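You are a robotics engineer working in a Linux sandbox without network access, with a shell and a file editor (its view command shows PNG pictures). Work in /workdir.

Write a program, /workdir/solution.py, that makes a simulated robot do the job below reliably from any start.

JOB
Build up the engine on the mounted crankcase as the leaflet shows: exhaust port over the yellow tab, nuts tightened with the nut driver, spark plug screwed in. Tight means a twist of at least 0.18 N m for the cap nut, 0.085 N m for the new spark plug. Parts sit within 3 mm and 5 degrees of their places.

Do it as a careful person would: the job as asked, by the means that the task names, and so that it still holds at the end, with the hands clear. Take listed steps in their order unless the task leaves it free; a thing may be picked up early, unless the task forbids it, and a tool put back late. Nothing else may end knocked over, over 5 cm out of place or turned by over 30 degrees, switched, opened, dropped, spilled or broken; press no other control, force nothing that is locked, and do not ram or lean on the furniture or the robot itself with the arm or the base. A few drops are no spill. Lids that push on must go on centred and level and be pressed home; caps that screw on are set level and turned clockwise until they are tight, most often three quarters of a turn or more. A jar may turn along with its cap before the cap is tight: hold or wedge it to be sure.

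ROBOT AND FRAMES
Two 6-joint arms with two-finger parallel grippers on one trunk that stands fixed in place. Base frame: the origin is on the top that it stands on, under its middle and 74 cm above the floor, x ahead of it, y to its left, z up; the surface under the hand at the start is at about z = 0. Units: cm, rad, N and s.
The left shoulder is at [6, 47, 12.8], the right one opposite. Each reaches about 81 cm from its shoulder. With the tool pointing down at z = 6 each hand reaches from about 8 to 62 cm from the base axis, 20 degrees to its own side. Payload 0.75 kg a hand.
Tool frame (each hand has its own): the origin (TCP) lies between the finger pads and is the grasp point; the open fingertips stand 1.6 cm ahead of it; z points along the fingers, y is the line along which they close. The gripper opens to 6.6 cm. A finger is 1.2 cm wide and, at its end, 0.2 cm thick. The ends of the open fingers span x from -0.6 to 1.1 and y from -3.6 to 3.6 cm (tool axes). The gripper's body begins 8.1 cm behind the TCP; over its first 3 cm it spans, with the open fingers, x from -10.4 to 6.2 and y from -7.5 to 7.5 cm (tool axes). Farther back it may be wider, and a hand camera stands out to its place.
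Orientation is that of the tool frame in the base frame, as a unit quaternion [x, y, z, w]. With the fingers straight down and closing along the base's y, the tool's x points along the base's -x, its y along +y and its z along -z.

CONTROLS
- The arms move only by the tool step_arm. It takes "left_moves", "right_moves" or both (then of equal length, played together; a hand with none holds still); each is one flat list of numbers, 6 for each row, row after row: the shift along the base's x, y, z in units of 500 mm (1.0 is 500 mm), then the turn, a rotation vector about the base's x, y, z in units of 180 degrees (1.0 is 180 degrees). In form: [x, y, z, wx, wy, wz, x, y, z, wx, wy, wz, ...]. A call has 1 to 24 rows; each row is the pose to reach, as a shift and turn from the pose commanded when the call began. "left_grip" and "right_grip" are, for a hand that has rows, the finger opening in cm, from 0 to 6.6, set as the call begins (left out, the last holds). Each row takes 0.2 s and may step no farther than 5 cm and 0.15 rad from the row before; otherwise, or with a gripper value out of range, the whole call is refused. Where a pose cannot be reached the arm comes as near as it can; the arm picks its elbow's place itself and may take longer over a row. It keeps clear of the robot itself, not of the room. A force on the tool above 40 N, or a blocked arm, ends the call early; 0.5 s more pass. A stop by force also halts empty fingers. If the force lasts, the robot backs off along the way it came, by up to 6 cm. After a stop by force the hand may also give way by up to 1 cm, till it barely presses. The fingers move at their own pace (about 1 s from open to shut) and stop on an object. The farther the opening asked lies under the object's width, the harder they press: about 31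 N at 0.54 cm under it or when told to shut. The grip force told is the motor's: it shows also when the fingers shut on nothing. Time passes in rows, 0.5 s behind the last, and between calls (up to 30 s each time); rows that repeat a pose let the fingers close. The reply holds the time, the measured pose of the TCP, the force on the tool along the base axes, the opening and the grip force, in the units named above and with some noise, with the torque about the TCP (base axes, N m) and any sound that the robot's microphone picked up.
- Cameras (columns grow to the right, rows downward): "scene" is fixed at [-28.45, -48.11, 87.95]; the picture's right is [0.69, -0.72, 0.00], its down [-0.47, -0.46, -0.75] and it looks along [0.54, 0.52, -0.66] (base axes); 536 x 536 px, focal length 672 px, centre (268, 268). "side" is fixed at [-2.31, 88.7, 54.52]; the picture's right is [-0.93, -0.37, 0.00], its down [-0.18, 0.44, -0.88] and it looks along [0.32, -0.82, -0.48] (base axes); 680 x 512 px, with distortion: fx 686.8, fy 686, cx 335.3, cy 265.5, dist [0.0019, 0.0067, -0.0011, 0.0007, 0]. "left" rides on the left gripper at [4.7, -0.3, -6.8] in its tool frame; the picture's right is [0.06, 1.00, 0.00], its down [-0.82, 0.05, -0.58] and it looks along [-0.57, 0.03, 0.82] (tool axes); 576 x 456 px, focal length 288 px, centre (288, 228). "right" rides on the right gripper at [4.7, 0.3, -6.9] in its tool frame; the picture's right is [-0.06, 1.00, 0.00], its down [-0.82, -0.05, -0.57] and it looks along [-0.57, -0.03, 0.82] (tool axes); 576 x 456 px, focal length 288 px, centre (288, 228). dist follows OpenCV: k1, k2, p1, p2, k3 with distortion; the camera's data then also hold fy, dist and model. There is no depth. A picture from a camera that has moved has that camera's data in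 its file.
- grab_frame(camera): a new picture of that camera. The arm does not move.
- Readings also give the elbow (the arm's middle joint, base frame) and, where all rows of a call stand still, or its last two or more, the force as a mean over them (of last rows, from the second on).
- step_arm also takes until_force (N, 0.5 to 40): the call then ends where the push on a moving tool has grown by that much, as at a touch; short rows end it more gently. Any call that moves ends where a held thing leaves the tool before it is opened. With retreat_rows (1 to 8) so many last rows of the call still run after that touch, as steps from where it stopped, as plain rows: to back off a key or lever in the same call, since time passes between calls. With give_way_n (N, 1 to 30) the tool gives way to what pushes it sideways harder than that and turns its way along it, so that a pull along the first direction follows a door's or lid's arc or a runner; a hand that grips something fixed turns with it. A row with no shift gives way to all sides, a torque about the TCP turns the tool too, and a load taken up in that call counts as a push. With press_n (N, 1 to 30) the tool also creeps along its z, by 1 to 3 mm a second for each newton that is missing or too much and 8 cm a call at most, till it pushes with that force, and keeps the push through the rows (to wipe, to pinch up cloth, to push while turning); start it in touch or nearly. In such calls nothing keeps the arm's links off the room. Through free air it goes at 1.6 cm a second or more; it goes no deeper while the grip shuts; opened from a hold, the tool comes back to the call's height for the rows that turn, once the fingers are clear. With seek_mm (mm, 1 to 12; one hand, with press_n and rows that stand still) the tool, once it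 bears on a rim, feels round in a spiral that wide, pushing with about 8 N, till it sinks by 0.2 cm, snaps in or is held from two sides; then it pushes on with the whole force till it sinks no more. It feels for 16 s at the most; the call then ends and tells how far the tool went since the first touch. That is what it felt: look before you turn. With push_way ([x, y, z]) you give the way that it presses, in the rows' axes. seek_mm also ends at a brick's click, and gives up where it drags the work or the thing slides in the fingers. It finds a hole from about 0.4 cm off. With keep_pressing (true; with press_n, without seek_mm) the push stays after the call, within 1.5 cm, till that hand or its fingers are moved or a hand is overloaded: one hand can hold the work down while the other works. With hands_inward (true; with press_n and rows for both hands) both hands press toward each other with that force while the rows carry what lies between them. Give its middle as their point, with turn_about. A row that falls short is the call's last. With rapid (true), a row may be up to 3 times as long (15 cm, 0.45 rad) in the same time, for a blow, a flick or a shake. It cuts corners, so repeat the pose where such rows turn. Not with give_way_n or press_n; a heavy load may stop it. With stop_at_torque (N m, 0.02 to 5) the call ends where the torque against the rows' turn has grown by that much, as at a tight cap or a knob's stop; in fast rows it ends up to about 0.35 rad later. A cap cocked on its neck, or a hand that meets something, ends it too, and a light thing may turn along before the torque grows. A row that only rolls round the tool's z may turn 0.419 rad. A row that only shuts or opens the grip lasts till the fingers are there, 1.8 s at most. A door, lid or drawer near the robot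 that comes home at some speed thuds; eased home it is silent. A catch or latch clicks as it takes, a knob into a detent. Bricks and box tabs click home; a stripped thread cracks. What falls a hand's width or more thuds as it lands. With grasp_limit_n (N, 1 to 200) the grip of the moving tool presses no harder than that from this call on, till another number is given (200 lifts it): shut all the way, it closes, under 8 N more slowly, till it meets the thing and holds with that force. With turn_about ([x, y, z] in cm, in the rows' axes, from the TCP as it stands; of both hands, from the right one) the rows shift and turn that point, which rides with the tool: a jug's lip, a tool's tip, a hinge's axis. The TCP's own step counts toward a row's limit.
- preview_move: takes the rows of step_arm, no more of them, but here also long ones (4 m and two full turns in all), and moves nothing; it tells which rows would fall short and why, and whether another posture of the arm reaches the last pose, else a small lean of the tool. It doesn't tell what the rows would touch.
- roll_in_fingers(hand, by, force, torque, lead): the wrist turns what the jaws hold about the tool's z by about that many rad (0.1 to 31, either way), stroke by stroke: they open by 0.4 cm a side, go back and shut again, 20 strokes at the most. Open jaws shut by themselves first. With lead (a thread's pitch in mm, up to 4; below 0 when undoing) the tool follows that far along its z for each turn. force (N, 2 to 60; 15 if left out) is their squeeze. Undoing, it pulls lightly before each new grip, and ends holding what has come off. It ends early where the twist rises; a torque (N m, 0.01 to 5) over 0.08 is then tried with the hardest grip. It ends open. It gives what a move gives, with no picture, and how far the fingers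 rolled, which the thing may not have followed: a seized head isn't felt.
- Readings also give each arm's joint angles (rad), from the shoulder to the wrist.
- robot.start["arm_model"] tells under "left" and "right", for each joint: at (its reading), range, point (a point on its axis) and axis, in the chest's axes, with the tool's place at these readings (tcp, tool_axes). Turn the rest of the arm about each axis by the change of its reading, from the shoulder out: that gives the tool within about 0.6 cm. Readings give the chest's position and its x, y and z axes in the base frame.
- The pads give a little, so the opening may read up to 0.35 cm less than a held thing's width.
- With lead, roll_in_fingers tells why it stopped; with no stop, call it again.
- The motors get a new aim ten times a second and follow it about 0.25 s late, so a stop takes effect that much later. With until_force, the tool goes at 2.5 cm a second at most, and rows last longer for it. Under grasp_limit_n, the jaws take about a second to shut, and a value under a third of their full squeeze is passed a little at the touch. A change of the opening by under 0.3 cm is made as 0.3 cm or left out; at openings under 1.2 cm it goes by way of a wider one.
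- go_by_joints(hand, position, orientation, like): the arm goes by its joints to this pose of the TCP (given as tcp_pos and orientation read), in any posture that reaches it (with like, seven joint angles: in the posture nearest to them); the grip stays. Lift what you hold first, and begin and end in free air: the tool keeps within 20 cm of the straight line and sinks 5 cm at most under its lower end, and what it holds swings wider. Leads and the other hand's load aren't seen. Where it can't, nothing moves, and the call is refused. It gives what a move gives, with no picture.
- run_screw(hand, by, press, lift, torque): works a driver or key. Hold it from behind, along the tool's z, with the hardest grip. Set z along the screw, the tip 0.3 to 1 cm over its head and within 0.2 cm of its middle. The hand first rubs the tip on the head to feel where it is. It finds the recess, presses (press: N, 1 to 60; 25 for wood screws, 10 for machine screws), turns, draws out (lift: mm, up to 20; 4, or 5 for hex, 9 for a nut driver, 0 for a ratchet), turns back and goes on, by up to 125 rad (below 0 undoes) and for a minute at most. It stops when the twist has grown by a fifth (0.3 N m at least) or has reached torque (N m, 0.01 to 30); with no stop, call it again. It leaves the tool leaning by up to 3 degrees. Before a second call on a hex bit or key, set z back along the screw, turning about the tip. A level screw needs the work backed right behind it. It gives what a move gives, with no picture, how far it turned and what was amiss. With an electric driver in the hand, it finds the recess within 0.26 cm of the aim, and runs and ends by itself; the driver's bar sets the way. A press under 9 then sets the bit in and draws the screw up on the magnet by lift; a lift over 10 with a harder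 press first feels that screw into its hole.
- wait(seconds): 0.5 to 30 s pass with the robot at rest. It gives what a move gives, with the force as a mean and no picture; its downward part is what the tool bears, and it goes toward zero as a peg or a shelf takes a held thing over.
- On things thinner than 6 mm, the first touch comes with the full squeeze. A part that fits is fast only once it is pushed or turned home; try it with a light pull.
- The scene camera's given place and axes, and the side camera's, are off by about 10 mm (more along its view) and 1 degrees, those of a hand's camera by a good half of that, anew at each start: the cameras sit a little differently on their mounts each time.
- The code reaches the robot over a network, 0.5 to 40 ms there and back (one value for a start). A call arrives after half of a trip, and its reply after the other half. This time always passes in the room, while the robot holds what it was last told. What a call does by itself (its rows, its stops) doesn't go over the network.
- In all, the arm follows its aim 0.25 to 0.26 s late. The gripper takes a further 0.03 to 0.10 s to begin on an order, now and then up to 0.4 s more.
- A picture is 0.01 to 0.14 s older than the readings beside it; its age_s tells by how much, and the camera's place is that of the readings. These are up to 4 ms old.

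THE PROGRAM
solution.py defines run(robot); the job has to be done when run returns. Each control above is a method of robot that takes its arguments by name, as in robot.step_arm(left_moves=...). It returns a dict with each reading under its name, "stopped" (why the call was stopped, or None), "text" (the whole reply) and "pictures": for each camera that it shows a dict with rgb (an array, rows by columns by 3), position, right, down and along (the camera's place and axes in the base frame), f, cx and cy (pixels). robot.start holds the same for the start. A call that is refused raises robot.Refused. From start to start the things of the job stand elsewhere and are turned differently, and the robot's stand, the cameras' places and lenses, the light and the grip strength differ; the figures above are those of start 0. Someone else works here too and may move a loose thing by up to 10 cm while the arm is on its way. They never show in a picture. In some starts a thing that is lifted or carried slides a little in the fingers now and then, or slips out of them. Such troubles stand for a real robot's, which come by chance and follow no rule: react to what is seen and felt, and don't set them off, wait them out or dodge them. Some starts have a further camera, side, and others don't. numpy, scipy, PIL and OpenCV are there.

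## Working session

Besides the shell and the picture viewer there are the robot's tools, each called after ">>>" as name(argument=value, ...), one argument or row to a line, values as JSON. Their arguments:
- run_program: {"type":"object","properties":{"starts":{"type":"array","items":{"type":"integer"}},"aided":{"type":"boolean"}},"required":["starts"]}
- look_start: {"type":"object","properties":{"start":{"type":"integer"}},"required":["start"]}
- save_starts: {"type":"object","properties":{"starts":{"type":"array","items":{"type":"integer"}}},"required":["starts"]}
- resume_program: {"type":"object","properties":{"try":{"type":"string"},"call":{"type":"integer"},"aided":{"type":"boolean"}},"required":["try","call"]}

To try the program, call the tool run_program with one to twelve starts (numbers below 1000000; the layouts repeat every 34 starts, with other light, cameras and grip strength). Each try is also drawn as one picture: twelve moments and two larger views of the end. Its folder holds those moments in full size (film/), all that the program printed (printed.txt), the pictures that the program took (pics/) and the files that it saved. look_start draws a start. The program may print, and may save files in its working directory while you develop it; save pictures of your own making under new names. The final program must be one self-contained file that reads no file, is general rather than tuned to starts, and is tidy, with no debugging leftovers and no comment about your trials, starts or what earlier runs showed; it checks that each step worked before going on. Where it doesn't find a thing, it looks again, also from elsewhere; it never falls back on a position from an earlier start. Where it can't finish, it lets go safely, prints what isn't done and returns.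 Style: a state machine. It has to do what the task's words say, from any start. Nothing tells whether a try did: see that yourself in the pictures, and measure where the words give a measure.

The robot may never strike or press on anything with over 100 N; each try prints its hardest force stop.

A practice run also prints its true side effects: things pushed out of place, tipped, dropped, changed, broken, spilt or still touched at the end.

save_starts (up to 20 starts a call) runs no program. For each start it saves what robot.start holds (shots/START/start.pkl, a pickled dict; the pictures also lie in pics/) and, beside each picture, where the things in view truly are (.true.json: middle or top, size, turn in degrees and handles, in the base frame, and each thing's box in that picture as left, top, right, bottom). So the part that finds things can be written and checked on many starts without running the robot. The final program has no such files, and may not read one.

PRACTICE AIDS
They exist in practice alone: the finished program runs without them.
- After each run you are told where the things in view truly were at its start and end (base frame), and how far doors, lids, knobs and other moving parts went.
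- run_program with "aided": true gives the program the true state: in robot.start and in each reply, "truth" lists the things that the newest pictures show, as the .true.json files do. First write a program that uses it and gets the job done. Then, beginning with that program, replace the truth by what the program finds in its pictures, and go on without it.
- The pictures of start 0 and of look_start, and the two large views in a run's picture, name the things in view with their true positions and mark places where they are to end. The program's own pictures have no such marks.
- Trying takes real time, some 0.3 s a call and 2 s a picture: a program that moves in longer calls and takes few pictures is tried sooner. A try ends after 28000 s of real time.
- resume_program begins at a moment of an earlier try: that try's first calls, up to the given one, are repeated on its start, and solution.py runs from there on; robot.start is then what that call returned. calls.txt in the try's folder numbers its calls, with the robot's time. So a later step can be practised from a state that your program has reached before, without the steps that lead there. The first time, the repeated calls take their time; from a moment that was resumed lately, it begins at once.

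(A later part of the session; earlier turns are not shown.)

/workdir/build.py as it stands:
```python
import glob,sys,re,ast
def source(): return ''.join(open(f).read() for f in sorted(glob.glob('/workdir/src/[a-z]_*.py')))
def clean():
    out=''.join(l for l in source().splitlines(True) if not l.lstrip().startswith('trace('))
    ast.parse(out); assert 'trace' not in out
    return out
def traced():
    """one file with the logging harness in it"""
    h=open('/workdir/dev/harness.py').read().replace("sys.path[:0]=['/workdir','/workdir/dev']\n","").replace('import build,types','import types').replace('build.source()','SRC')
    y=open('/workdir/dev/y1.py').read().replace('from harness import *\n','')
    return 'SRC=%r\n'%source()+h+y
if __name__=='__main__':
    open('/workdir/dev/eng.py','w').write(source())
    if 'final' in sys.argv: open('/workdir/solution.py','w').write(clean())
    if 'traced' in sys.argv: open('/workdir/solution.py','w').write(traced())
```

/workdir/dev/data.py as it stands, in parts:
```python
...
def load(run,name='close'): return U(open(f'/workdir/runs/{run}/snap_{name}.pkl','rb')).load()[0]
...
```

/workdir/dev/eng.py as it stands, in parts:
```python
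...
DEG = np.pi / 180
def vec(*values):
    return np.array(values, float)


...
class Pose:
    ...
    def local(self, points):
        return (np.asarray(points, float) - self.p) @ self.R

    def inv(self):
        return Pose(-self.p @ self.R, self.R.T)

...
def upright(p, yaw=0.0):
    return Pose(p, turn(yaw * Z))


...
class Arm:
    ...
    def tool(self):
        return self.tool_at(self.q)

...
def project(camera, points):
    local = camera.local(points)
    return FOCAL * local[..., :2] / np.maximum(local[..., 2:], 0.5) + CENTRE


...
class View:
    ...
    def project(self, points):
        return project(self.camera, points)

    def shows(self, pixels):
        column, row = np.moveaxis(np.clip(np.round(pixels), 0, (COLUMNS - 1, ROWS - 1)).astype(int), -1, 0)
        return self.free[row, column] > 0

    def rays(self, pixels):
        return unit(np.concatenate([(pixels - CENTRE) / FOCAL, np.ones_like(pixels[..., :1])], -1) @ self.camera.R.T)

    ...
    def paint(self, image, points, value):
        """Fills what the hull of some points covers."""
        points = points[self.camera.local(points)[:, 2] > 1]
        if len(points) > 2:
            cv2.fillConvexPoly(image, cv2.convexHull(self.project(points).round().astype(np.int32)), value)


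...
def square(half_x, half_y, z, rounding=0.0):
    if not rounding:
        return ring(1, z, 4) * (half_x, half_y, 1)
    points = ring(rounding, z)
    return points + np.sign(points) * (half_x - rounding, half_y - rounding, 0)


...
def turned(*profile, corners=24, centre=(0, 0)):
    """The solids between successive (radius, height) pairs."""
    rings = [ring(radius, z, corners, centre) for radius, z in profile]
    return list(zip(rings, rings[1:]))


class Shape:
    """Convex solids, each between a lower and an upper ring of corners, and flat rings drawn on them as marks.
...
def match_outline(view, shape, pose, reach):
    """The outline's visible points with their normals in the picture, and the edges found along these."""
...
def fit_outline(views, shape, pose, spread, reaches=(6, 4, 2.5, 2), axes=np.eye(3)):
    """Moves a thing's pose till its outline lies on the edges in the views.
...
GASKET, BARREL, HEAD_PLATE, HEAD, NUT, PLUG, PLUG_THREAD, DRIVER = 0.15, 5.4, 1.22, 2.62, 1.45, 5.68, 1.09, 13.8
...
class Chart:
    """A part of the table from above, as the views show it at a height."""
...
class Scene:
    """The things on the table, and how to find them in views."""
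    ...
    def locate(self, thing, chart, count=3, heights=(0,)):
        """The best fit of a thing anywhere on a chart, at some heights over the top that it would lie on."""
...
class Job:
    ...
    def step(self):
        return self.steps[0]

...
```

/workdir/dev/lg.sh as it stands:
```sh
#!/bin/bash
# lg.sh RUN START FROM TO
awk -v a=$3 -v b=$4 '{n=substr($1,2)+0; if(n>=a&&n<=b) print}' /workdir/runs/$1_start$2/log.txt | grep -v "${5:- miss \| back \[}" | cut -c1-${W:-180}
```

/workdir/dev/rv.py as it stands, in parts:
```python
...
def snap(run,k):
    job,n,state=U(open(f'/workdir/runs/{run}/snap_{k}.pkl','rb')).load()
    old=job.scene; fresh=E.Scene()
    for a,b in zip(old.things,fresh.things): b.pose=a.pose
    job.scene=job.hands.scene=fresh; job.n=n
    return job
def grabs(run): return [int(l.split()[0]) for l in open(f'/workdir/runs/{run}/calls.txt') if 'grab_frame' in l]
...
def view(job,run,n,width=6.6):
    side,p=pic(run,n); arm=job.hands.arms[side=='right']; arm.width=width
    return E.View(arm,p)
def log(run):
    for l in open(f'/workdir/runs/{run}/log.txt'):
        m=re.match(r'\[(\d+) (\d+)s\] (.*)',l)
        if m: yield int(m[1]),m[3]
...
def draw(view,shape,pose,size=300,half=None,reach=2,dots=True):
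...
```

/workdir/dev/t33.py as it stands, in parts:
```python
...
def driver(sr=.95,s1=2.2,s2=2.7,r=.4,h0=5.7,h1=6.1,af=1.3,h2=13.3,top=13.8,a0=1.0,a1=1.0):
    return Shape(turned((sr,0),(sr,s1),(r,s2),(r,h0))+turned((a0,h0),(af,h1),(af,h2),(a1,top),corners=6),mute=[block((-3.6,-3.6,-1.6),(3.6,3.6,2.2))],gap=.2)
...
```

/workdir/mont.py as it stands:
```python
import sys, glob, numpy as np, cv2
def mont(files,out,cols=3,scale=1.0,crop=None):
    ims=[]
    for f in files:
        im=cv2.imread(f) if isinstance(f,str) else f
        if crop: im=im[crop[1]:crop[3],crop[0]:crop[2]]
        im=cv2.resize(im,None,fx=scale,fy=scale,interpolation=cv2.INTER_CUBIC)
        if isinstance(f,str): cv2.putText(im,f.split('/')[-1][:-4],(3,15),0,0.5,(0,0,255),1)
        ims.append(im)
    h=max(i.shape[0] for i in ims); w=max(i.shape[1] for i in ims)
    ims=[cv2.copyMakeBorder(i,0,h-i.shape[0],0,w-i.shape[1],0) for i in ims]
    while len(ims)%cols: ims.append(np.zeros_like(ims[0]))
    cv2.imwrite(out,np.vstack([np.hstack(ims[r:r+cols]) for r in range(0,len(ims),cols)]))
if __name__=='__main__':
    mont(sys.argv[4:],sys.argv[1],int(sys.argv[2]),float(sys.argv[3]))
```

```bash
cd /workdir; python3 build.py; cd dev; (OMP_NUM_THREADS=1 timeout 570 python3 fake.py 0 9 > o1.txt 2>&1 &) ; cd ..; W=170 dev/lg.sh 024 159 430 560 | head -120
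```

```text
[432 751s] probe [0.02 0.01 1.53] asked 0.77 [ 4.4 11.4  9. ]
[435 758s] probe [-0.01 -0.06  0.34] asked 0.3 [ 5.1 13.1  4.9]
[436 759s] probe [-0.03 -0.08  0.07] asked 0.0 [ 6.3 12.6  3. ]
[437 759s]    look
[437 759s] in hand [ 0.33 -0.03 -0.24] [0.62 2.96 0.47] 0.681 155.884 2.55
[437 759s] stands in [-0.33 -0.36  0.1 ] [-2.11  2.25 -0.81]
[437 759s] released [-0.33 -0.36  0.1 ]
[440 764s]    look
[440 764s] confirm nut driver 0.766 133.206 tint 1.0 [-0.   -0.02  0.02] [-0.1   0.03 -0.14]
[440 764s] == decide tighten cap nut 1
[440 764s] off seat [-0.   -0.02  0.02] [-0.1   0.03 -0.18]
[440 764s] == screw tighten cap nut 1
[445 775s]    look
[445 775s] confirm nut driver 0.928 179.054 tint 1.0 [-0.04  0.09 -0.03] [-0.08  0.04 -0.19]
[445 775s] standing [-0.03  0.06  0.7 ] 0.191 left 150.0 30.0
[450 791s] stroke 150.246 [-0.01  0.05  0.11] 2.55 0.18 [-11.3  12.5  -6.9]
[452 801s] stroke 150.127 [ 0.07 -0.01  0.15] 2.55 0.11 [-11.2  13.6  -6.6]
[454 812s] stroke 150.287 [-0.04  0.02  0.19] 2.55 0.16 [-10.9  11.5  -7.5]
[456 823s] stroke 149.979 [-0.05 -0.01  0.11] 2.55 0.16 [-12.4  12.   -6.9]
[458 833s] stroke 150.244 [0.02 0.1  0.17] 2.55 0.18 [-9.8 12.1 -5.5]
[460 844s] stroke 150.302 [-0.04  0.07  0.08] 2.55 0.17 [-10.5  11.5  -7.5]
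[462 854s] stroke 149.996 [-0.05  0.    0.11] 2.55 0.14 [-12.   11.7  -6.1]
[464 864s] stroke 150.312 [0.01 0.08 0.13] 2.55 0.23 [-10.4  10.8  -5.9]
[466 874s] stroke 149.915 [0.06 0.02 0.17] 2.55 0.17 [-11.7  12.6  -7.2]
[468 885s] stroke 149.952 [-0.02  0.06  0.13] 2.55 0.17 [-11.5  12.   -5.7]
[470 896s] stroke 150.422 [0.04 0.09 0.11] 2.55 0.15 [-11.   11.5  -6.8]
[472 907s] stroke 149.902 [0.1  0.07 0.19] 2.55 0.18 [-11.4  13.7  -5.1]
[474 917s] stroke 150.226 [0.01 0.09 0.16] 2.55 0.19 [-10.7  11.5  -6.3]
[476 928s] stroke 150.268 [0.04 0.   0.06] 2.55 -0.01 [-0.3 -1.9  5.2]
[478 940s] stroke 150.183 [0.03 0.   0.16] 2.55 0.15 [-11.1  12.2  -4.5]
[480 949s] stroke 150.304 [-0.    0.05  0.2 ] 2.55 0.18 [-9.9 12.4 -3.2]
[482 961s] stroke 149.928 [-0.06 -0.01  0.23] 2.55 0.16 [-10.5  12.1  -6.9]
[484 971s]   > step_arm {'grasp_limit_n': 12, 'stop_at_torque': 0.108, 'rapid': True, 'left_grip': 0.0} | stopped in row 14 (left hand): the torque grew by the amount ask
[484 971s] stroke 136.201 [ 0.07 -0.06  0.15] 2.59 -0.1 [ 8.1 -7.6 10.5]
[486 974s]    anchor [ 0.03  0.02 -0.02] [ 0.03 -0.04  0.01]
[491 981s] tighten 2.0 lag 0.729 M 0.24 2.55 [-4.6  8.3 -0.7]
[492 982s] tighten 4.0 lag 1.198 M 0.36 2.55 [-5.4  7.7  0.1]
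[493 983s] tight after 2084.645
[496 990s]    regain [ 0.    0.96 -1.51  0.    0.82  0.  ]
[497 991s]    anchor [-0.03  0.01  0.13] [-0.03  0.06  0.01]
[498 991s]    look
[498 991s] confirm nut driver 0.82 174.69 tint 1.0 [ 0.16 -0.01 -0.02] [-0.41 -0.89  2.31]
[498 991s] == decide tighten cap nut 1
[498 991s] off seat [ 0.16 -0.01 -0.7 ] [-0.53 -0.83 17.3 ]
[498 991s] == advance tighten cap nut 1
[498 991s] SNAP 9 call 498 real 1730
[498 991s] == decide tighten cap nut 2
[498 991s] off seat [-4.31 -4.29 -0.71] [ 0.    0.   -5.67]
[498 991s] == take tighten cap nut 2
[498 991s] plan left 0.903 2.58 0.0 tilts 15.0 15.0 True
[500 992s]    look
[500 992s] confirm nut driver 0.862 162.145 tint 1.0 [-0.04  0.07  0.01] [-0.02 -0.08 -0.79]
[503 999s] gripped 2.55 2.58 [-0.03 -0.12 -0.1 ] [ 1.  -2.   0.1]
[505 1001s]    look
[505 1001s] in hand [-0.08 -0.05  0.  ] [ 0.46 -0.34  0.16] 0.743 184.293 2.55
[505 1001s] == put tighten cap nut 2
[505 1001s] carry 0.414
[506 1004s]    regain [ 0.    0.   -1.66 -0.05  0.85  0.  ]
[507 1004s]    anchor [ 0.08 -0.1  -0.38] [0.33 0.22 0.  ]
[508 1006s]    regain [ 0.04  0.   -1.31  0.    0.53  0.  ]
[509 1006s]    anchor [ 0.04  0.02 -0.06] [ 0.16 -0.02 -0.07]
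[510 1006s]    look
[510 1006s] in hand [-0.01 -0.   -0.  ] [-0.02 -0.07 -0.22] 0.741 182.402 2.55
[510 1006s] head [-0.04  0.03  0.04] -0.235 0.809 150.524
[510 1006s] nut [ 0.05 -0.03  0.  ] -0.18 0.946 43.498
[517 1014s] probe [-0.06  0.08  0.6 ] asked 0.77 [  9.2 -15.    6.2]
[520 1020s] probe [-0.03 -0.01  0.06] asked 0.3 [  8.9 -14.4   5.2]
[521 1021s] probe [-0.04 -0.02 -0.09] asked 0.0 [  7.5 -12.4   5.3]
[522 1021s]    look
[522 1021s] in hand [ 0.05  0.05 -0.  ] [-0.33  0.31  0.26] 0.767 188.684 2.55
[522 1021s] stands in [-0.03  0.05 -0.1 ] [ 0.52  0.02 -0.33]
[522 1021s] released [-0.03  0.05 -0.1 ]
[525 1026s]    look
[525 1026s] confirm nut driver 0.911 214.189 tint 1.0 [-0.02  0.08 -0.07] [ 0.02 -0.14  0.12]
[525 1026s] == decide tighten cap nut 2
[525 1026s] off seat [-0.02  0.08 -0.07] [ 0.02 -0.14 -0.5 ]
[525 1026s] == screw tighten cap nut 2
[528 1030s]    look
[528 1030s] confirm nut driver 0.853 166.374 tint 1.0 [-0.07  0.01 -0.02] [0.12 0.22 0.14]
[528 1030s] standing [-0.1   0.08  0.63] 0.158 left 170.0 30.0
[534 1045s] stroke 170.076 [-0.07  0.07  0.22] 2.55 0.17 [-9.7 10.1 -7.2]
[536 1055s] stroke 170.529 [0.01 0.03 0.24] 2.55 0.13 [-10.8  10.9  -6.6]
[538 1066s] stroke 169.938 [-0.06  0.05  0.24] 2.55 0.17 [-11.   11.5  -6.8]
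[540 1076s] stroke 170.115 [-0.04  0.06  0.23] 2.55 0.18 [-10.8  11.8  -2.8]
[542 1085s] stroke 170.229 [-0.03  0.02  0.25] 2.55 0.14 [-8.8  8.9 -1.5]
[544 1096s] stroke 170.419 [-0.05  0.03  0.23] 2.55 0.15 [-10.   9.  -6.]
[546 1105s] stroke 170.075 [-0.    0.08  0.29] 2.55 0.15 [-10.9  10.4  -5.7]
[548 1116s] stroke 170.016 [-0.07  0.02  0.27] 2.55 0.16 [-10.7  11.1  -7. ]
[550 1127s] stroke 170.156 [0.04 0.07 0.21] 2.55 0.18 [-10.5  10.3  -5.5]
[552 1138s] stroke 170.222 [-0.06  0.09  0.3 ] 2.55 0.18 [-9.4 10.  -6.4]
[554 1148s] stroke 170.132 [-0.01  0.12  0.23] 2.55 0.21 [-10.3  11.6  -6.9]
[556 1159s] stroke 169.905 [-0.02  0.09  0.25] 2.55 0.19 [-7.8  8.5 -1.4]
[558 1170s] stroke 170.029 [0.02 0.05 0.22] 2.55 0.14 [-10.3  11.7  -5.6]
[560 1180s] stroke 170.074 [0.02 0.07 0.27] 2.55 0.13 [-10.5  10.8  -3.2]
```

```bash
cd /workdir; cat dev/harness.py dev/y1.py; ls runs/024_start159 | head -40; ls shots | head -50; python3 - <<'E'
import json,glob
f=sorted(glob.glob('/workdir/shots/0/pics/*.true.json'))
print(f)
for t in json.load(open(f[0])) if isinstance(json.load(open(f[0])),list) else json.load(open(f[0])).items(): print(t)
E
```

```text
"""development harness: call counting, tracing, snapshots"""
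import sys,os,pickle,time,importlib.util,traceback,json,gzip
import numpy as np
np.set_printoptions(suppress=True,linewidth=200,precision=2)
sys.path[:0]=['/workdir','/workdir/dev']
class Proxy:
    def __init__(s,robot,n=0): s._r=robot; s.start=robot.start; s.Refused=robot.Refused; s.n=n; s.truth={}; s.last_truth=[]; s.t=robot.start.get('time',0); s.f=open('log.txt','w'); s.note(robot.start); s.t0=time.time()
    def note(s,o):
        s.t=o.get('time',s.t)
        if o.get('truth'): s.last_truth=o['truth']
    def __getattr__(s,name):
        fn=getattr(s._r,name)
        def call(**a):
            s.n+=1; o=fn(**a); s.note(o)
            if name not in('step_arm','grab_frame','go_by_joints') or o.get('stopped') or 'press_n' in a:
                extra=[l for l in o['text'].split('\n') if not l.startswith(('left','right','chest','time'))]
                s.trace('  >',name,{k:v for k,v in a.items() if 'moves' not in k},'|',o.get('stopped'),'|',' '.join(extra)[:400])
            elif 'sound' in o['text']: s.trace('  > sound',[l for l in o['text'].split('\n') if 'sound' in l])
            return o
        return call
    def trace(s,*a):
        print('[%d %.0fs]'%(s.n,s.t),*[round(float(x),3) if isinstance(x,(float,np.floating)) else x for x in a],file=s.f,flush=True)
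def load_module():
    import build,types
    m=types.ModuleType('eng'); sys.modules['eng']=m; src=build.source(); open('eng_used.py','w').write(src); exec(compile(src,os.path.abspath('eng_used.py'),'exec'),m.__dict__); return m
def snapshot(job,rob,name):
    for a in job.arms: a.robot=None
    try: pickle.dump((job,rob.n),open(f'snap_{name}.pkl','wb'))
    finally:
        for a in job.arms: a.robot=rob
    rob.trace('SNAP',name,'call',rob.n,'real %.0f'%(time.time()-rob.t0))
def restore(robot,path):
    job,n=pickle.load(open(path,'rb')); rob=Proxy(robot,n)
    for a in job.arms: a.robot=rob
    return job,rob
def start_number(): return int(os.getcwd().split('start')[-1].split('_')[0].split('/')[0])
def true_things(n):
    import glob
    T={}
    for f in glob.glob(f'/workdir/shots/{n%34}/pics/*.true.json'):
        for t in json.load(open(f))['things']: T[t['name'],tuple(t['centre'])]=t
    return list(T.values())

def record_moves(E):
    """log each play for the friction model"""
    play=E.Arm.play; f=open('moves.pkl','wb')
    def p(s,aims,grip=None,**o):
        q0=s.q.copy(); a0=s.ideal_joints(s.aim); r=play(s,aims,grip,**o)
        pickle.dump(dict(side=s.side,n=s.robot.n,q0=q0,a0=a0,aims=np.array([s.ideal_joints(a) for a in aims]),q=s.q.copy(),stop=r,opt=o,grip=grip,width=s.width,force=s.force,moment=s.reply[s.side+'_moment']),f); f.flush(); return r
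    E.Arm.play=p
"""the whole job under the harness"""
from harness import *
import glob
KEY={'base gasket':'base gasket','barrel':'barrel','head gasket':'head gasket','head':'cylinder head','spark plug':'plug','nut driver':'teal'}
def hook(E,job,rob):
    look=E.Arm.look
    def l(s):
        v=look(s)
        if job.steps and job.hands.engine_error:
            th=job.step.thing; key=KEY.get(th.name,'cap nut'); h=job.hands.hold; p=h.where if h else th.pose
            T=[t for t in getattr(rob,'last_truth',[]) if key in t['name']]
            if p is not None and T:
                t=min(T,key=lambda t:E.norm(np.array(t['centre'])-p(th.centre)))
                rob.trace('   truth',t['centre'],t['foot_top_z'],'yaw',t['yaw'],'tilt',t.get('tilt'),'mine',p(th.centre))
            else: rob.trace('   look')
        return v
    E.Arm.look=l
    adv=E.Job.advance; find=E.Job.find
    def advance(s):
        nxt=adv(s); snap(s,rob,'%d'%(14-len(s.steps)),nxt.__name__); return nxt
    E.Job.advance=advance
    sv=E.Job.survey
    def survey(s):
        nxt=sv(s); pickle.dump(strip(s,rob),open('views.pkl','wb')) if False else None; s.hands.views=[]; snap(s,rob,'0','find'); return nxt
    E.Job.survey=survey
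def snap(job,rob,name,state):
    for a in job.hands.arms: a.robot=None
    r,job.refused=job.refused,None
    try: pickle.dump((job,rob.n,state),open(f'snap_{name}.pkl','wb'))
    finally:
        job.refused=r
        for a in job.hands.arms: a.robot=rob
    rob.trace('SNAP',name,'call',rob.n,'real %.0f'%(time.time()-rob.t0))
def start(robot,resume=None):
    E=load_module()
    if resume:
        job,n,state=pickle.load(open(resume,'rb')); rob=Proxy(robot,n); job.refused=robot.Refused
        for a in job.hands.arms: a.robot=rob
        fresh=E.Scene()
        for a,b in zip(job.scene.things,fresh.things):
            pose=a.pose; a.__dict__.update(b.__dict__); a.pose=pose
        job.steps=E.leaflet_steps(job.scene)[-len(job.steps):]
    else:
        rob=Proxy(robot); job=E.Job(rob); state='survey'
    E.trace=rob.trace; record_moves(E); hook(E,job,rob)
    return E,job,rob,state
def limits(E,job,rob,minutes,tries=4):
    tr=E.trace
    def trace(*a):
        tr(*a)
        if a[0]=='==' and time.time()-rob.t0>60*minutes: raise TimeUp()
    E.trace=trace
class TimeUp(Exception): pass
def run(robot):
    E,job,rob,state=start(robot); limits(E,job,rob,110,7)
    try: job.run(getattr(job,state))
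    except TimeUp: rob.trace('TIME UP')
    except Exception: rob.trace(traceback.format_exc()); raise
calls.txt
eng_used.py
film
film.png
log.txt
moves.pkl
pics
printed.txt
snap_0.pkl
snap_1.pkl
snap_10.pkl
snap_11.pkl
snap_12.pkl
snap_13.pkl
snap_14.pkl
snap_2.pkl
snap_3.pkl
snap_4.pkl
snap_5.pkl
snap_6.pkl
snap_7.pkl
snap_8.pkl
snap_9.pkl
solution.py
0
1
10
11
12
13
14
15
16
17
18
19
2
20
21
22
23
24
25
26
27
28
29
3
30
31
32
33
4
5
6
7
8
9
['/workdir/shots/0/pics/000_left.true.json', '/workdir/shots/0/pics/000_right.true.json', '/workdir/shots/0/pics/000_scene.true.json', '/workdir/shots/0/pics/000_side.true.json']
('time_s', 0.0)
('things', [{'name': 'green base gasket', 'centre': [41.8, 45.0, 1.6], 'size': [5.9, 5.9, 0.2], 'yaw': -106.0, 'tilt': 0, 'foot_top_z': [1.5, 1.7], 'box': [359, 175, 417, 219]}, {'name': 'finned cylinder barrel', 'centre': [21.7, 29.5, 2.7], 'size': [6.0, 7.1, 5.4], 'yaw': -172.0, 'tilt': 0, 'foot_top_z': [0.0, 5.4], 'box': [243, 0, 324, 45]}, {'name': 'copper head gasket', 'centre': [39.2, 35.7, 1.6], 'size': [5.9, 5.9, 0.2], 'yaw': -106.0, 'tilt': 0, 'foot_top_z': [1.5, 1.7], 'box': [295, 150, 353, 202]}, {'name': 'cylinder head', 'centre': [37.0, 19.9, 1.3], 'size': [6.0, 6.0, 2.6], 'yaw': -3.0, 'tilt': 0, 'foot_top_z': [0.0, 2.6], 'box': [173, 122, 226, 177]}, {'name': 'cap nut', 'centre': [19.9, 15.5, 0.7], 'size': [1.5, 1.3, 1.5], 'yaw': -175.0, 'tilt': 0, 'foot_top_z': [0.0, 1.5]}, {'name': 'cap nut', 'centre': [43.9, 2.9, 0.7], 'size': [1.5, 1.3, 1.5], 'yaw': 83.0, 'tilt': 0, 'foot_top_z': [0.0, 1.5], 'box': [73, 183, 90, 196]}, {'name': 'cap nut', 'centre': [46.0, -18.4, 0.7], 'size': [1.5, 1.3, 1.5], 'yaw': -121.0, 'tilt': 0, 'foot_top_z': [0.0, 1.5]}, {'name': 'cap nut', 'centre': [35.0, -23.4, 2.3], 'size': [1.5, 1.3, 1.5], 'yaw':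 154.0, 'tilt': 0, 'foot_top_z': [1.6, 3.1]}, {'name': 'new spark plug', 'centre': [19.3, 3.8, 1.0], 'size': [2.2, 1.9, 5.8], 'yaw': -14.0, 'tilt': 90, 'foot_top_z': [0.0, 1.9]}, {'name': 'teal nut driver', 'centre': [48.4, -32.5, 8.5], 'size': [3.0, 2.6, 13.8], 'yaw': -63.0, 'tilt': 0, 'foot_top_z': [1.6, 15.4]}, {'name': 'gasket rest', 'centre': [40.5, 40.3, 0.8], 'size': [17.0, 8.0, 1.5], 'yaw': -106.0, 'tilt': 0, 'foot_top_z': [0.0, 1.5], 'box': [287, 135, 425, 222]}, {'name': 'nut driver stand', 'centre': [48.4, -32.5, 2.0], 'size': [7.2, 7.2, 4.0], 'yaw': -63.0, 'tilt': 0, 'foot_top_z': [0.0, 4.0]}, {'name': 'peg board', 'centre': [33.9, -19.7, 1.0], 'size': [17.0, 10.0, 2.0], 'yaw': -86.0, 'tilt': 0, 'foot_top_z': [0.0, 2.0]}])
```

```bash
cd /workdir/dev; cat > z6.py <<'E'
from rv import *
# collect views of the driver with fitted poses
cases=[]
for st in (136,137,138,139,141,144,148,154,159,165,167):
    run='024_start%d'%st; L=list(log(run)); step=None; carry=False
    jobs={k:snap(run,k) for k in (8,)}
    job=jobs[8]; sc=job.scene; G=set(grabs(run))
    for i,(n,t) in enumerate(L):
        if t.startswith('== '): step=t.split(' ',2)[2]
        if t.startswith('carry'): carry=True
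        if t.startswith('in hand') and carry:
            carry=False
            if step.startswith('tighten'): p=sc.nuts[int(step[-1])-1].pose.p+(NUT+2)*Z
            elif step.startswith('put the'): p=sc.stand.pose.p+6*Z
            else: continue
            if n not in G: continue
            v=view(job,run,n,2.55); best=None
            for k in range(0,60,15):
                f=fit_outline([v],sc.driver.shape,upright(p,k*DEG),vec(.4,.4,.4,.05,.05,.1),(12,8,6,4,2.5,2))
                if best is None or f.merit>best.merit: best=f
            tilt=np.arccos(-v.tool.R[2,2])/DEG
            print(run,n,step,'%.2f tilt %.0f'%(best.share,tilt),(v.tool.inv()@best.pose).p, v.tool.local(best.pose(8*Z)),best.pose.tilt/DEG)
            if best.share>.55: v.arm=None; cases.append((v,best.pose,tilt,run,n))
pickle.dump(cases,open('drv.pkl','wb'))
E
OMP_NUM_THREADS=1 timeout 500 python3 z6.py; cat o1.txt
```

```text
024_start136 362 tighten cap nut 1 0.76 tilt 32 [4.45 0.02 7.28] [ 0.28 -0.    0.46] 0.1400233877199943
024_start136 435 tighten cap nut 2 0.72 tilt 17 [ 2.55 -0.13  8.33] [ 0.24 -0.02  0.67] 0.2580728933489291
024_start136 496 tighten cap nut 3 0.71 tilt 17 [2.96 0.07 8.34] [ 0.51 -0.    0.72] 1.2862614418351843
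024_start136 563 tighten cap nut 4 0.72 tilt 15 [ 2.64 -0.11  8.38] [ 0.38 -0.02  0.71] 1.4845320467200032
024_start136 650 put the driver back 0.80 tilt 45 [ 6.19 -0.07  6.17] [0.52 0.   0.52] 0.5981928484814989
024_start136 657 put the driver back 0.80 tilt 45 [ 6.19 -0.06  6.16] [0.52 0.01 0.52] 0.6017613652946081
024_start136 664 put the driver back 0.78 tilt 45 [ 6.19 -0.06  6.17] [0.52 0.01 0.53] 0.35668305196397576
024_start136 671 put the driver back 0.00 tilt 45 [ 27.2   20.25 -19.86] [ 21.56  20.39 -25.52] 0.0
024_start136 694 put the driver back 0.75 tilt 1 [ 0.42 -0.01  8.55] [ 0.26 -0.    0.56] 0.32350824185153904
024_start137 395 tighten cap nut 1 0.57 tilt 17 [2.63 0.05 8.26] [0.34 0.01 0.59] 0.20802776603963047
024_start137 480 tighten cap nut 2 0.59 tilt 31 [4.29 0.05 7.01] [ 0.18 -0.02  0.14] 0.09674261539264362
024_start137 574 tighten cap nut 3 0.54 tilt 15 [ 2.56 -0.18  8.37] [0.36 0.   0.68] 1.2295733381018505
024_start137 583 tighten cap nut 3 0.54 tilt 14 [ 2.8  -0.11  8.31] [0.34 0.01 0.7 ] 3.9774870113251115
024_start137 649 tighten cap nut 4 0.60 tilt 31 [ 4.73 -0.04  7.49] [ 0.39 -0.01  0.77] 2.1235802641481545
024_start137 665 tighten cap nut 4 0.66 tilt 32 [ 5.08 -0.07  7.25] [ 0.47 -0.    0.71] 2.7109240214911523
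024_start137 745 put the driver back 0.72 tilt 31 [4.56 0.1  7.39] [0.41 0.   0.55] 0.6477280393956161
024_start138 364 tighten cap nut 1 0.65 tilt 16 [ 2.52 -0.03  8.33] [ 0.36 -0.02  0.63] 0.2055281488885863
024_start138 433 tighten cap nut 2 0.66 tilt 15 [2.28 0.01 8.32] [ 0.25 -0.01  0.59] 0.3508973804893591
024_start138 510 tighten cap nut 3 0.57 tilt 16 [ 2.63 -0.02  7.99] [ 0.37 -0.01  0.32] 0.25835361460843026
024_start138 576 tighten cap nut 4 0.67 tilt 13 [ 2.14 -0.21  8.31] [0.15 0.01 0.56] 1.2760236819188868
024_start138 637 put the driver back 0.64 tilt 14 [2.24 0.12 8.55] [ 0.22 -0.01  0.81] 0.5456772546947587
024_start139 448 tighten cap nut 1 0.62 tilt 16 [ 2.69 -0.03  8.25] [ 0.4  -0.01  0.59] 0.700500702459992
024_start139 513 tighten cap nut 2 0.67 tilt 31 [4.58 0.06 7.3 ] [ 0.45 -0.01  0.45] 0.5634760875341428
024_start139 594 tighten cap nut 3 0.68 tilt 32 [4.67 0.07 7.46] [0.36 0.01 0.72] 0.9716589535603171
024_start139 677 tighten cap nut 4 0.61 tilt 17 [ 2.5  -0.04  8.32] [ 0.19 -0.01  0.66] 0.4448855586601529
024_start139 768 put the driver back 0.56 tilt 16 [ 2.54 -0.01  8.35] [ 0.25 -0.    0.68] 0.7023885477479931
024_start141 462 tighten cap nut 1 0.57 tilt 15 [ 2.71 -0.    8.18] [ 0.43 -0.    0.51] 2.0688440075517667
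024_start141 529 tighten cap nut 2 0.55 tilt 17 [2.66 0.07 8.16] [0.33 0.01 0.5 ] 0.4379284480687242
024_start141 596 tighten cap nut 3 0.54 tilt 16 [ 2.52 -0.06  8.36] [0.23 0.01 0.7 ] 0.890516067595858
024_start141 659 tighten cap nut 4 0.50 tilt 16 [2.54 0.21 8.2 ] [ 0.3  -0.02  0.52] 0.4567430703375904
024_start141 736 put the driver back 0.60 tilt 16 [ 2.64 -0.06  8.32] [0.3  0.   0.67] 1.4783623746862267
024_start144 371 tighten cap nut 1 0.62 tilt 15 [2.64 0.04 8.16] [0.48 0.   0.45] 0.7565475611858413
024_start144 440 tighten cap nut 2 0.75 tilt 16 [2.26 0.03 8.4 ] [ 0.2  -0.    0.67] 1.033347503565199
024_start144 503 tighten cap nut 3 0.70 tilt 14 [ 2.39 -0.01  8.48] [0.34 0.   0.75] 0.4121192705640148
024_start144 571 tighten cap nut 4 0.69 tilt 15 [2.33 0.06 8.42] [ 0.31 -0.    0.68] 0.06802554595376359
024_start144 636 put the driver back 0.61 tilt 31 [4.62 0.05 7.48] [ 0.5  -0.    0.62] 0.23171037840195993
024_start148 481 tighten cap nut 1 0.57 tilt 14 [2.59 0.01 8.23] [ 0.27 -0.01  0.58] 2.591708275400813
024_start148 544 tighten cap nut 2 0.62 tilt 15 [ 2.64 -0.09  8.35] [ 0.33 -0.01  0.69] 1.9538035339269293
024_start148 625 tighten cap nut 3 0.64 tilt 16 [ 2.78 -0.09  8.35] [ 0.32 -0.01  0.74] 2.3265950482087416
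024_start148 695 tighten cap nut 4 0.60 tilt 15 [ 2.61 -0.05  8.4 ] [ 0.25 -0.    0.75] 1.9602896384268447
024_start148 762 put the driver back 0.68 tilt 16 [2.48 0.08 8.42] [ 0.43 -0.01  0.68] 1.2782126399515747
024_start154 358 tighten cap nut 1 0.64 tilt 17 [ 2.45 -0.03  8.22] [ 0.39 -0.    0.49] 1.6681829868696687
024_start154 420 tighten cap nut 2 0.73 tilt 29 [ 4.24 -0.06  7.35] [ 0.19 -0.    0.45] 0.9837243278065858
024_start154 501 tighten cap nut 3 0.60 tilt 32 [ 4.58 -0.04  7.3 ] [ 0.44 -0.04  0.45] 1.2443542790700213
024_start154 579 tighten cap nut 4 0.67 tilt 15 [ 2.43 -0.09  8.34] [0.32 0.   0.63] 0.7279773713815106
024_start154 660 put the driver back 0.61 tilt 15 [ 2.47 -0.09  8.44] [ 0.38 -0.    0.72] 0.414736553338711
024_start159 426 tighten cap nut 1 0.72 tilt 31 [4.57 0.14 7.1 ] [0.36 0.   0.3 ] 0.5056266571956103
024_start159 510 tighten cap nut 2 0.44 tilt 14 [ 1.56 -0.03  8.08] [-0.26  0.03  0.29] 1.0657220452226972
024_start159 590 tighten cap nut 3 0.69 tilt 16 [2.54 0.09 8.47] [0.26 0.   0.8 ] 0.8252808857447921
024_start159 655 tighten cap nut 4 0.72 tilt 30 [4.33 0.05 7.57] [0.33 0.   0.64] 0.20268912479217543
024_start159 741 put the driver back 0.69 tilt 31 [ 4.61 -0.06  7.42] [0.38 0.02 0.63] 0.9635089760420656
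024_start159 753 put the driver back 0.71 tilt 31 [4.46 0.12 7.11] [0.31 0.   0.26] 1.2418378747954246
024_start159 766 put the driver back 0.68 tilt 31 [4.34 0.12 7.02] [ 0.25 -0.    0.15] 0.2908618131449562
024_start159 784 put the driver back 0.67 tilt 31 [4.28 0.11 6.79] [ 0.13 -0.01 -0.04] 0.6032218715647236
024_start159 801 put the driver back 0.69 tilt 31 [4.23 0.16 6.65] [ 0.05 -0.01 -0.17] 0.5481985117585487
024_start159 814 put the driver back 0.65 tilt 31 [4.18 0.24 6.81] [ 0.05 -0.03 -0.03] 0.7820377627656677
024_start159 831 put the driver back 0.67 tilt 32 [4.34 0.45 6.57] [-0.   -0.06 -0.13] 1.6850196894527798
024_start159 843 put the driver back 0.70 tilt 35 [4.43 0.48 6.38] [-0.12 -0.06 -0.18] 0.6400293769845645
024_start159 859 put the driver back 0.65 tilt 37 [4.61 0.73 6.18] [-0.18 -0.07 -0.18] 0.3563628463718911
024_start165 340 tighten cap nut 1 0.63 tilt 15 [2.33 0.05 8.28] [ 0.28 -0.    0.55] 0.3562929565435499
024_start165 428 tighten cap nut 2 0.68 tilt 15 [ 2.64 -0.06  8.47] [ 0.43 -0.01  0.78] 1.2345354219307465
024_start165 487 tighten cap nut 3 0.70 tilt 16 [2.62 0.03 8.41] [ 0.27 -0.02  0.76] 0.7551449234865815
024_start165 548 tighten cap nut 4 0.64 tilt 15 [ 2.58 -0.1   8.44] [ 0.35 -0.01  0.75] 1.441380461449094
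024_start165 627 put the driver back 0.65 tilt 16 [ 2.47 -0.02  8.33] [ 0.4 -0.   0.6] 1.2128599001008977
024_start167 345 tighten cap nut 1 0.56 tilt 17 [ 2.75 -0.03  8.13] [0.69 0.01 0.4 ] 1.5772070395331532
024_start167 347 tighten cap nut 1 0.68 tilt 14 [ 2.48 -0.02  8.77] [ 0.5  -0.01  1.02] 0.04669485202854839
024_start167 410 tighten cap nut 2 0.65 tilt 17 [2.47 0.03 8.31] [0.28 0.   0.62] 0.704143969945438
024_start167 477 tighten cap nut 3 0.68 tilt 15 [ 2.38 -0.03  8.13] [0.22 0.01 0.43] 0.48022633566169814
024_start167 541 tighten cap nut 4 0.59 tilt 17 [ 2.66 -0.07  8.44] [0.34 0.   0.79] 0.28656882158414826
024_start167 605 put the driver back 0.66 tilt 33 [4.59 0.05 7.34] [ 0.43 -0.    0.5 ] 1.1737912767141412
024_start167 617 put the driver back 0.70 tilt 32 [4.84 0.22 7.04] [ 0.28 -0.    0.47] 2.8378023604382125
024_start167 633 put the driver back 0.74 tilt 35 [4.93 0.24 6.68] [ 0.18 -0.01  0.25] 2.0349079711569495
024_start167 645 put the driver back 0.76 tilt 36 [5.18 0.31 6.36] [ 0.13 -0.03  0.16] 3.001173060430134
024_start167 661 put the driver back 0.63 tilt 41 [5.4  0.3  6.09] [ 0.11 -0.03  0.09] 0.32690690587838017
024_start167 674 put the driver back 0.56 tilt 42 [5.31 0.07 6.38] [0.23 0.03 0.2 ] 3.055984258332942
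024_start167 689 put the driver back 0.66 tilt 42 [5.5  0.01 5.83] [ 0.03  0.   -0.01] 1.4360538705156012
024_start167 703 put the driver back 0.60 tilt 43 [ 5.57 -0.09  5.64] [ 0.02  0.06 -0.12] 1.7309909019101644
024_start167 720 put the driver back 0.62 tilt 46 [ 5.76 -0.13  5.41] [-0.07  0.02 -0.06] 0.9118419453187243
```

```bash
cd /workdir/dev; cat > z7.py <<'E'
from rv import *
cases=pickle.load(open('drv.pkl','rb'))
cases=[c for c in cases if not (c[3][-3:] in('159','167') and c[4]>(760 if c[3][-3:]=='159' else 620))]
ims=[]
sh=Scene().driver.shape
for v,p,t,run,n in [cases[i] for i in (0,1,4,7,11,20,30,40)]:
    ims.append(draw(v,sh,p,480,None,2,False)); ims.append(draw(v,sh,p,480))
cv2.imwrite('/workdir/view/a.png',np.vstack([np.hstack(ims[0:8:2]),np.hstack(ims[1:8:2])]))
cv2.imwrite('/workdir/view/b.png',np.vstack([np.hstack(ims[8:16:2]),np.hstack(ims[9:16:2])]))
E
python3 z7.py
```

```text
(no output)
```

View /workdir/view/a.png

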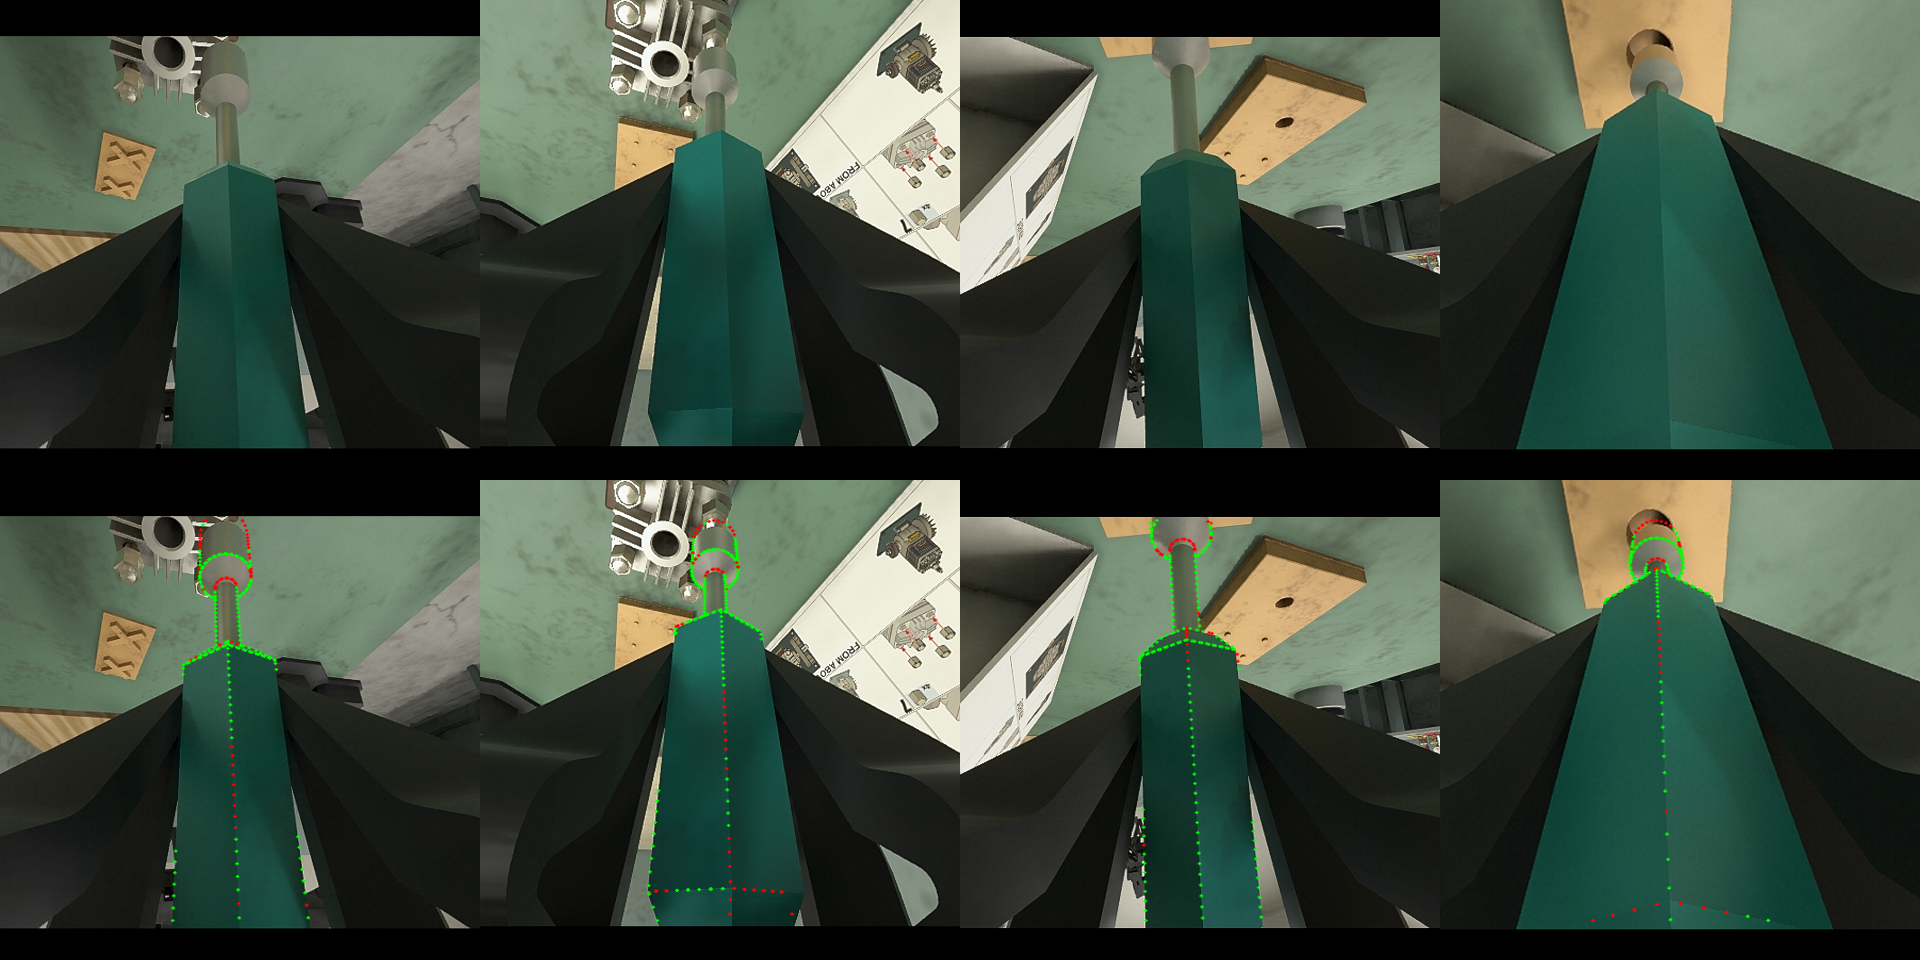

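```bash
cd /workdir/dev; cat > z8.py <<'E'
from rv import *
cases=pickle.load(open('drv.pkl','rb'))
cases=[([c[0]],c[1]) for c in cases if not (c[3][-3:] in('159','167') and c[4]>(760 if c[3][-3:]=='159' else 620))][::2]
# standing in the stand, several views
sh=Scene().driver.shape
for st in (136,138,139,144,154,159,165,167):
    run='024_start%d'%st; job=snap(run,8); G=grabs(run)
    ns=[n for n in G if n>job.n][:2]
    vs=[view(job,run,n) for n in G[:18]]
    vs=[v for v in vs if v.shows(v.project(job.scene.driver.pose(7*Z)))]+[view(job,run,n) for n in ns]
    for v in vs: v.paint(v.free,job.scene.stand.pose(square(1.1,1.1,4.0)),0)
    f=fit_outline(vs,sh,job.scene.driver.pose,vec(.4,.4,.4,.05,.05,.1),(8,6,4,2.5,2)); print(run,len(vs),f.share,f.pose.p)
    cases.append((vs[-4:],f.pose))
names='r0 h0 r1c h1 r1 h2 r2 h3 a h4 r4 bot'.split()
x=np.array([.95,2.4,.39,2.85,.39,6,.7,6.7,1.29,13.3,1.04,0])
def shape(x):
    r0,h0,r1c,h1,r1,h2,r2,h3,a,h4,r4,bot=x
    return Shape(turned((r0,bot),(r0,h0),(r1,h1),(r1,h2))+turned((r2,h2),(a,h3),(a,h4),(r4,DRIVER),corners=6),gap=.2)
def cost(x,keep=False):
    s=shape(x); tot=0; n=0
    for i,(vs,p) in enumerate(cases):
        f=fit_outline(vs,s,p,vec(.4,.4,.4,.05,.05,.1),(3,2))
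        if keep: cases[i]=(vs,f.pose)
        for v in vs:
            _,_,off,con=match_outline(v,s,f.pose,2.5); tot+=(np.clip((con-4)/12,0,1)*np.exp(-off**2/2/.8**2)).sum(); n+=len(off)
    return tot/n
best=cost(x,True); print(best,flush=True)
for step in (.1,.05,.03):
  for k in (3,1,0,4,11,7,5,6,9,10):
    d=step*(.3 if names[k][0] in 'ra' else 1)
    for s in (1,-1):
        moved=False
        while True:
            y=x.copy(); y[k]+=s*d; c=cost(y)
            if c>best+2e-4: x=y; best=cost(x,True); moved=True
            else: break
        if moved: break
  print(best,dict(zip(names,x.round(3))),flush=True)
print([p.p[2].round(2) for _,p in cases[-8:]])
E
OMP_NUM_THREADS=1 timeout 570 python3 z8.py; cat o1.txt
```

```text
024_start136 6 0.8165044784545898 [ 48.17 -32.66   1.52]
024_start138 9 0.8575557470321655 [ 38.86 -46.52   1.5 ]
024_start139 8 0.8284516334533691 [ 28.35 -46.64   1.51]
024_start144 6 0.8158894777297974 [ 27.65 -37.98   1.54]
024_start154 9 0.8197292685508728 [ 40.59 -45.95   1.58]
024_start159 8 0.833957850933075 [ 29.8  -40.72   1.5 ]
024_start165 7 0.7998092174530029 [ 22.58 -44.54   1.63]
024_start167 7 0.828981876373291 [ 24.69 -39.99   1.57]
0.6751144605290056
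0.7206298868382731 {'r0': np.float64(0.98), 'h0': np.float64(2.1), 'r1c': np.float64(0.39), 'h1': np.float64(3.05), 'r1': np.float64(0.39), 'h2': np.float64(6.4), 'r2': np.float64(0.7), 'h3': np.float64(6.7), 'a': np.float64(1.29), 'h4': np.float64(13.3), 'r4': np.float64(1.04), 'bot': np.float64(0.1)}
0.7420183929554345 {'r0': np.float64(0.965), 'h0': np.float64(2.1), 'r1c': np.float64(0.39), 'h1': np.float64(2.8), 'r1': np.float64(0.39), 'h2': np.float64(6.4), 'r2': np.float64(0.7), 'h3': np.float64(6.7), 'a': np.float64(1.29), 'h4': np.float64(13.3), 'r4': np.float64(1.04), 'bot': np.float64(0.15)}
0.742725443469062 {'r0': np.float64(0.974), 'h0': np.float64(2.1), 'r1c': np.float64(0.39), 'h1': np.float64(2.8), 'r1': np.float64(0.39), 'h2': np.float64(6.4), 'r2': np.float64(0.7), 'h3': np.float64(6.7), 'a': np.float64(1.29), 'h4': np.float64(13.3), 'r4': np.float64(1.04), 'bot': np.float64(0.15)}
[np.float64(1.53), np.float64(1.51), np.float64(1.51), np.float64(1.54), np.float64(1.58), np.float64(1.49), np.float64(1.57), np.float64(1.58)]
   port on table False 1
   port on table True 2
   port on engine False 1
   port on engine True 2
   The engine is built.
016_start2 sim 1005 calls 438 cpu 59
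```

```bash
cd /workdir; cat dev/o1.txt; ps aux | grep fake | head; grep -n "nut driver" runs/024_start150/log.txt | grep -i "confirm\|located" | cut -c1-170 | tail -30; grep -l "leaning" runs/02*/log.txt
```

```text
   port on table False 1
   port on table True 2
   port on engine False 1
   port on engine True 2
   The engine is built.
016_start2 sim 1005 calls 438 cpu 59
agent    12329  0.0  0.0   7696  3252 ?        S    19:29   0:00 timeout 570 python3 fake.py 0 9
agent    12433  0.0  0.0   4320  2664 ?        S    19:31   0:00 grep fake
711:[659 1415s] located nut driver 0.288 0.196
715:[663 1422s] confirm nut driver 0.154 130.617 tint 0.272 [-0.23 -0.1  -0.19] [1.17 0.63 0.73]
735:[701 1485s] located nut driver 1.16 0.772
739:[705 1502s] confirm nut driver 0.688 547.324 tint 1.0 [ 0.  0. -0.] [-0.03  0.01  0.01]
745:[709 1514s] confirm nut driver 0.669 264.258 tint 1.0 [0.   0.01 0.03] [-0.02  0.03  0.02]
773:[735 1550s] confirm nut driver 0.22 25.575 tint 0.0 [-0.01  0.06  0.05] [ 1.05 -1.03  0.32]
776:[739 1557s] confirm nut driver 0.561 221.971 tint 1.0 [ 0.13 -0.2   0.17] [ 0.22 -1.59  1.3 ]
781:[742 1563s] confirm nut driver 0.654 145.738 tint 1.0 [0.05 0.05 0.  ] [-0.13 -0.34 -1.34]
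797:[759 1605s] confirm nut driver 0.326 256.831 tint -0.115 [-0.41 -0.09 -0.25] [-0.5   0.04 -4.68]
802:[769 1623s] located nut driver 0.292 0.204
806:[773 1630s] confirm nut driver 0.22 181.401 tint 0.28 [0.06 0.53 0.05] [0.73 1.54 0.2 ]
826:[811 1694s] located nut driver 1.171 0.783
830:[815 1712s] confirm nut driver 0.779 607.285 tint 1.0 [-0.  0. -0.] [-0.09  0.02  0.01]
836:[818 1718s] confirm nut driver 0.728 300.581 tint 1.0 [0.03 0.   0.03] [-0.07 -0.04  0.  ]
866:[845 1756s] confirm nut driver 0.362 53.592 tint 0.0 [ 0.08 -0.15  0.13] [ 1.72 -0.4  -6.  ]
871:[851 1768s] confirm nut driver 0.32 251.443 tint 1.0 [-0.15  0.42  0.01] [ 0.11 -0.72 -0.86]
876:[861 1786s] located nut driver 0.27 0.185
880:[865 1793s] confirm nut driver 0.211 179.571 tint 0.292 [0.05 0.42 0.07] [-1.06  1.11 -0.5 ]
900:[903 1857s] located nut driver 0.255 0.237
904:[907 1874s] confirm nut driver 0.198 175.594 tint 0.098 [-0.11  0.53 -0.02] [ 0.21 -0.03  0.54]
930:[946 1937s] located nut driver 0.397 0.444
934:[952 1957s] confirm nut driver 0.33 277.707 tint -0.159 [-0.04  0.06  0.07] [0.69 0.16 1.32]
960:[991 2020s] located nut driver 0.268 0.249
964:[995 2036s] confirm nut driver 0.199 176.392 tint 0.097 [-0.02  0.5  -0.02] [ 0.17 -0.1   0.04]
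990:[1034 2100s] located nut driver 0.265 0.246
994:[1038 2116s] confirm nut driver 0.21 186.26 tint 0.096 [-0.06  0.47 -0.02] [ 0.09 -0.08  0.38]
1020:[1077 2179s] located nut driver 0.278 0.319
1024:[1084 2202s] confirm nut driver 0.274 217.841 tint -0.04 [0.5  0.11 0.15] [ 0.46  0.28 -0.92]
1050:[1124 2269s] located nut driver 1.075 0.687
1054:[1128 2286s] confirm nut driver 0.679 550.666 tint 1.0 [-0.03 -0.   -0.  ] [-0.05 -0.04  0.03]
runs/021_start24/log.txt
runs/022_start1/log.txt
runs/022_start12/log.txt
runs/022_start14/log.txt
runs/022_start18/log.txt
runs/022_start2/log.txt
runs/022_start23/log.txt
runs/022_start26/log.txt
runs/022_start29/log.txt
runs/022_start3/log.txt
runs/022_start31/log.txt
runs/022_start5/log.txt
runs/022_start8/log.txt
runs/024_start136/log.txt
runs/024_start138/log.txt
runs/024_start139/log.txt
runs/024_start141/log.txt
runs/024_start148/log.txt
runs/024_start150/log.txt
```

```bash
cd /workdir/dev; cat > z9.py <<'E'
from rv import *
cases=[]; ims=[]
for run,ns in (('024_start150',(700,709)),('024_start150',(811,818)),('024_start150',(1124,1128))):
    job=snap(run,8); sc=job.scene; G=[n for n in grabs(run) if ns[0]<n<=ns[1]]
    vs=[view(job,run,n) for n in G]
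    c=vs[0].camera; ray=vs[0].rays(vec(288,140)); p=c.p-ray*c.p[2]/ray[2]
    f=sc.locate(sc.driver,Chart(vs,p[:2]-15,p[:2]+15,.12))
    f=fit_outline(vs,sc.driver.shape,f.pose,vec(.4,.4,.4,.05,.05,.1),(6,4,2.5,2)); print(run,G,f.share,f.pose.p,f.pose.tilt/DEG)
    for v in vs: v.arm=None; ims.append(draw(v,sc.driver.shape,f.pose,480))
    cases.append((vs,f.pose))
pickle.dump(cases,open('drv2.pkl','wb'))
ims+=[0*ims[0]]*8
cv2.imwrite('/workdir/view/a.png',np.vstack([np.hstack(ims[0:4]),np.hstack(ims[4:8])]))
E
OMP_NUM_THREADS=1 timeout 570 python3 z9.py
```

```text
024_start150 [703, 705, 709] 0.6869962215423584 [41.93 23.73  1.35] 89.97060332001845
024_start150 [813, 815, 818] 0.7568739652633667 [ 58.52 -20.76   1.33] 89.99535688284939
024_start150 [1126, 1128] 0.6599903702735901 [22.75 16.9   1.31] 90.0349322431611
```

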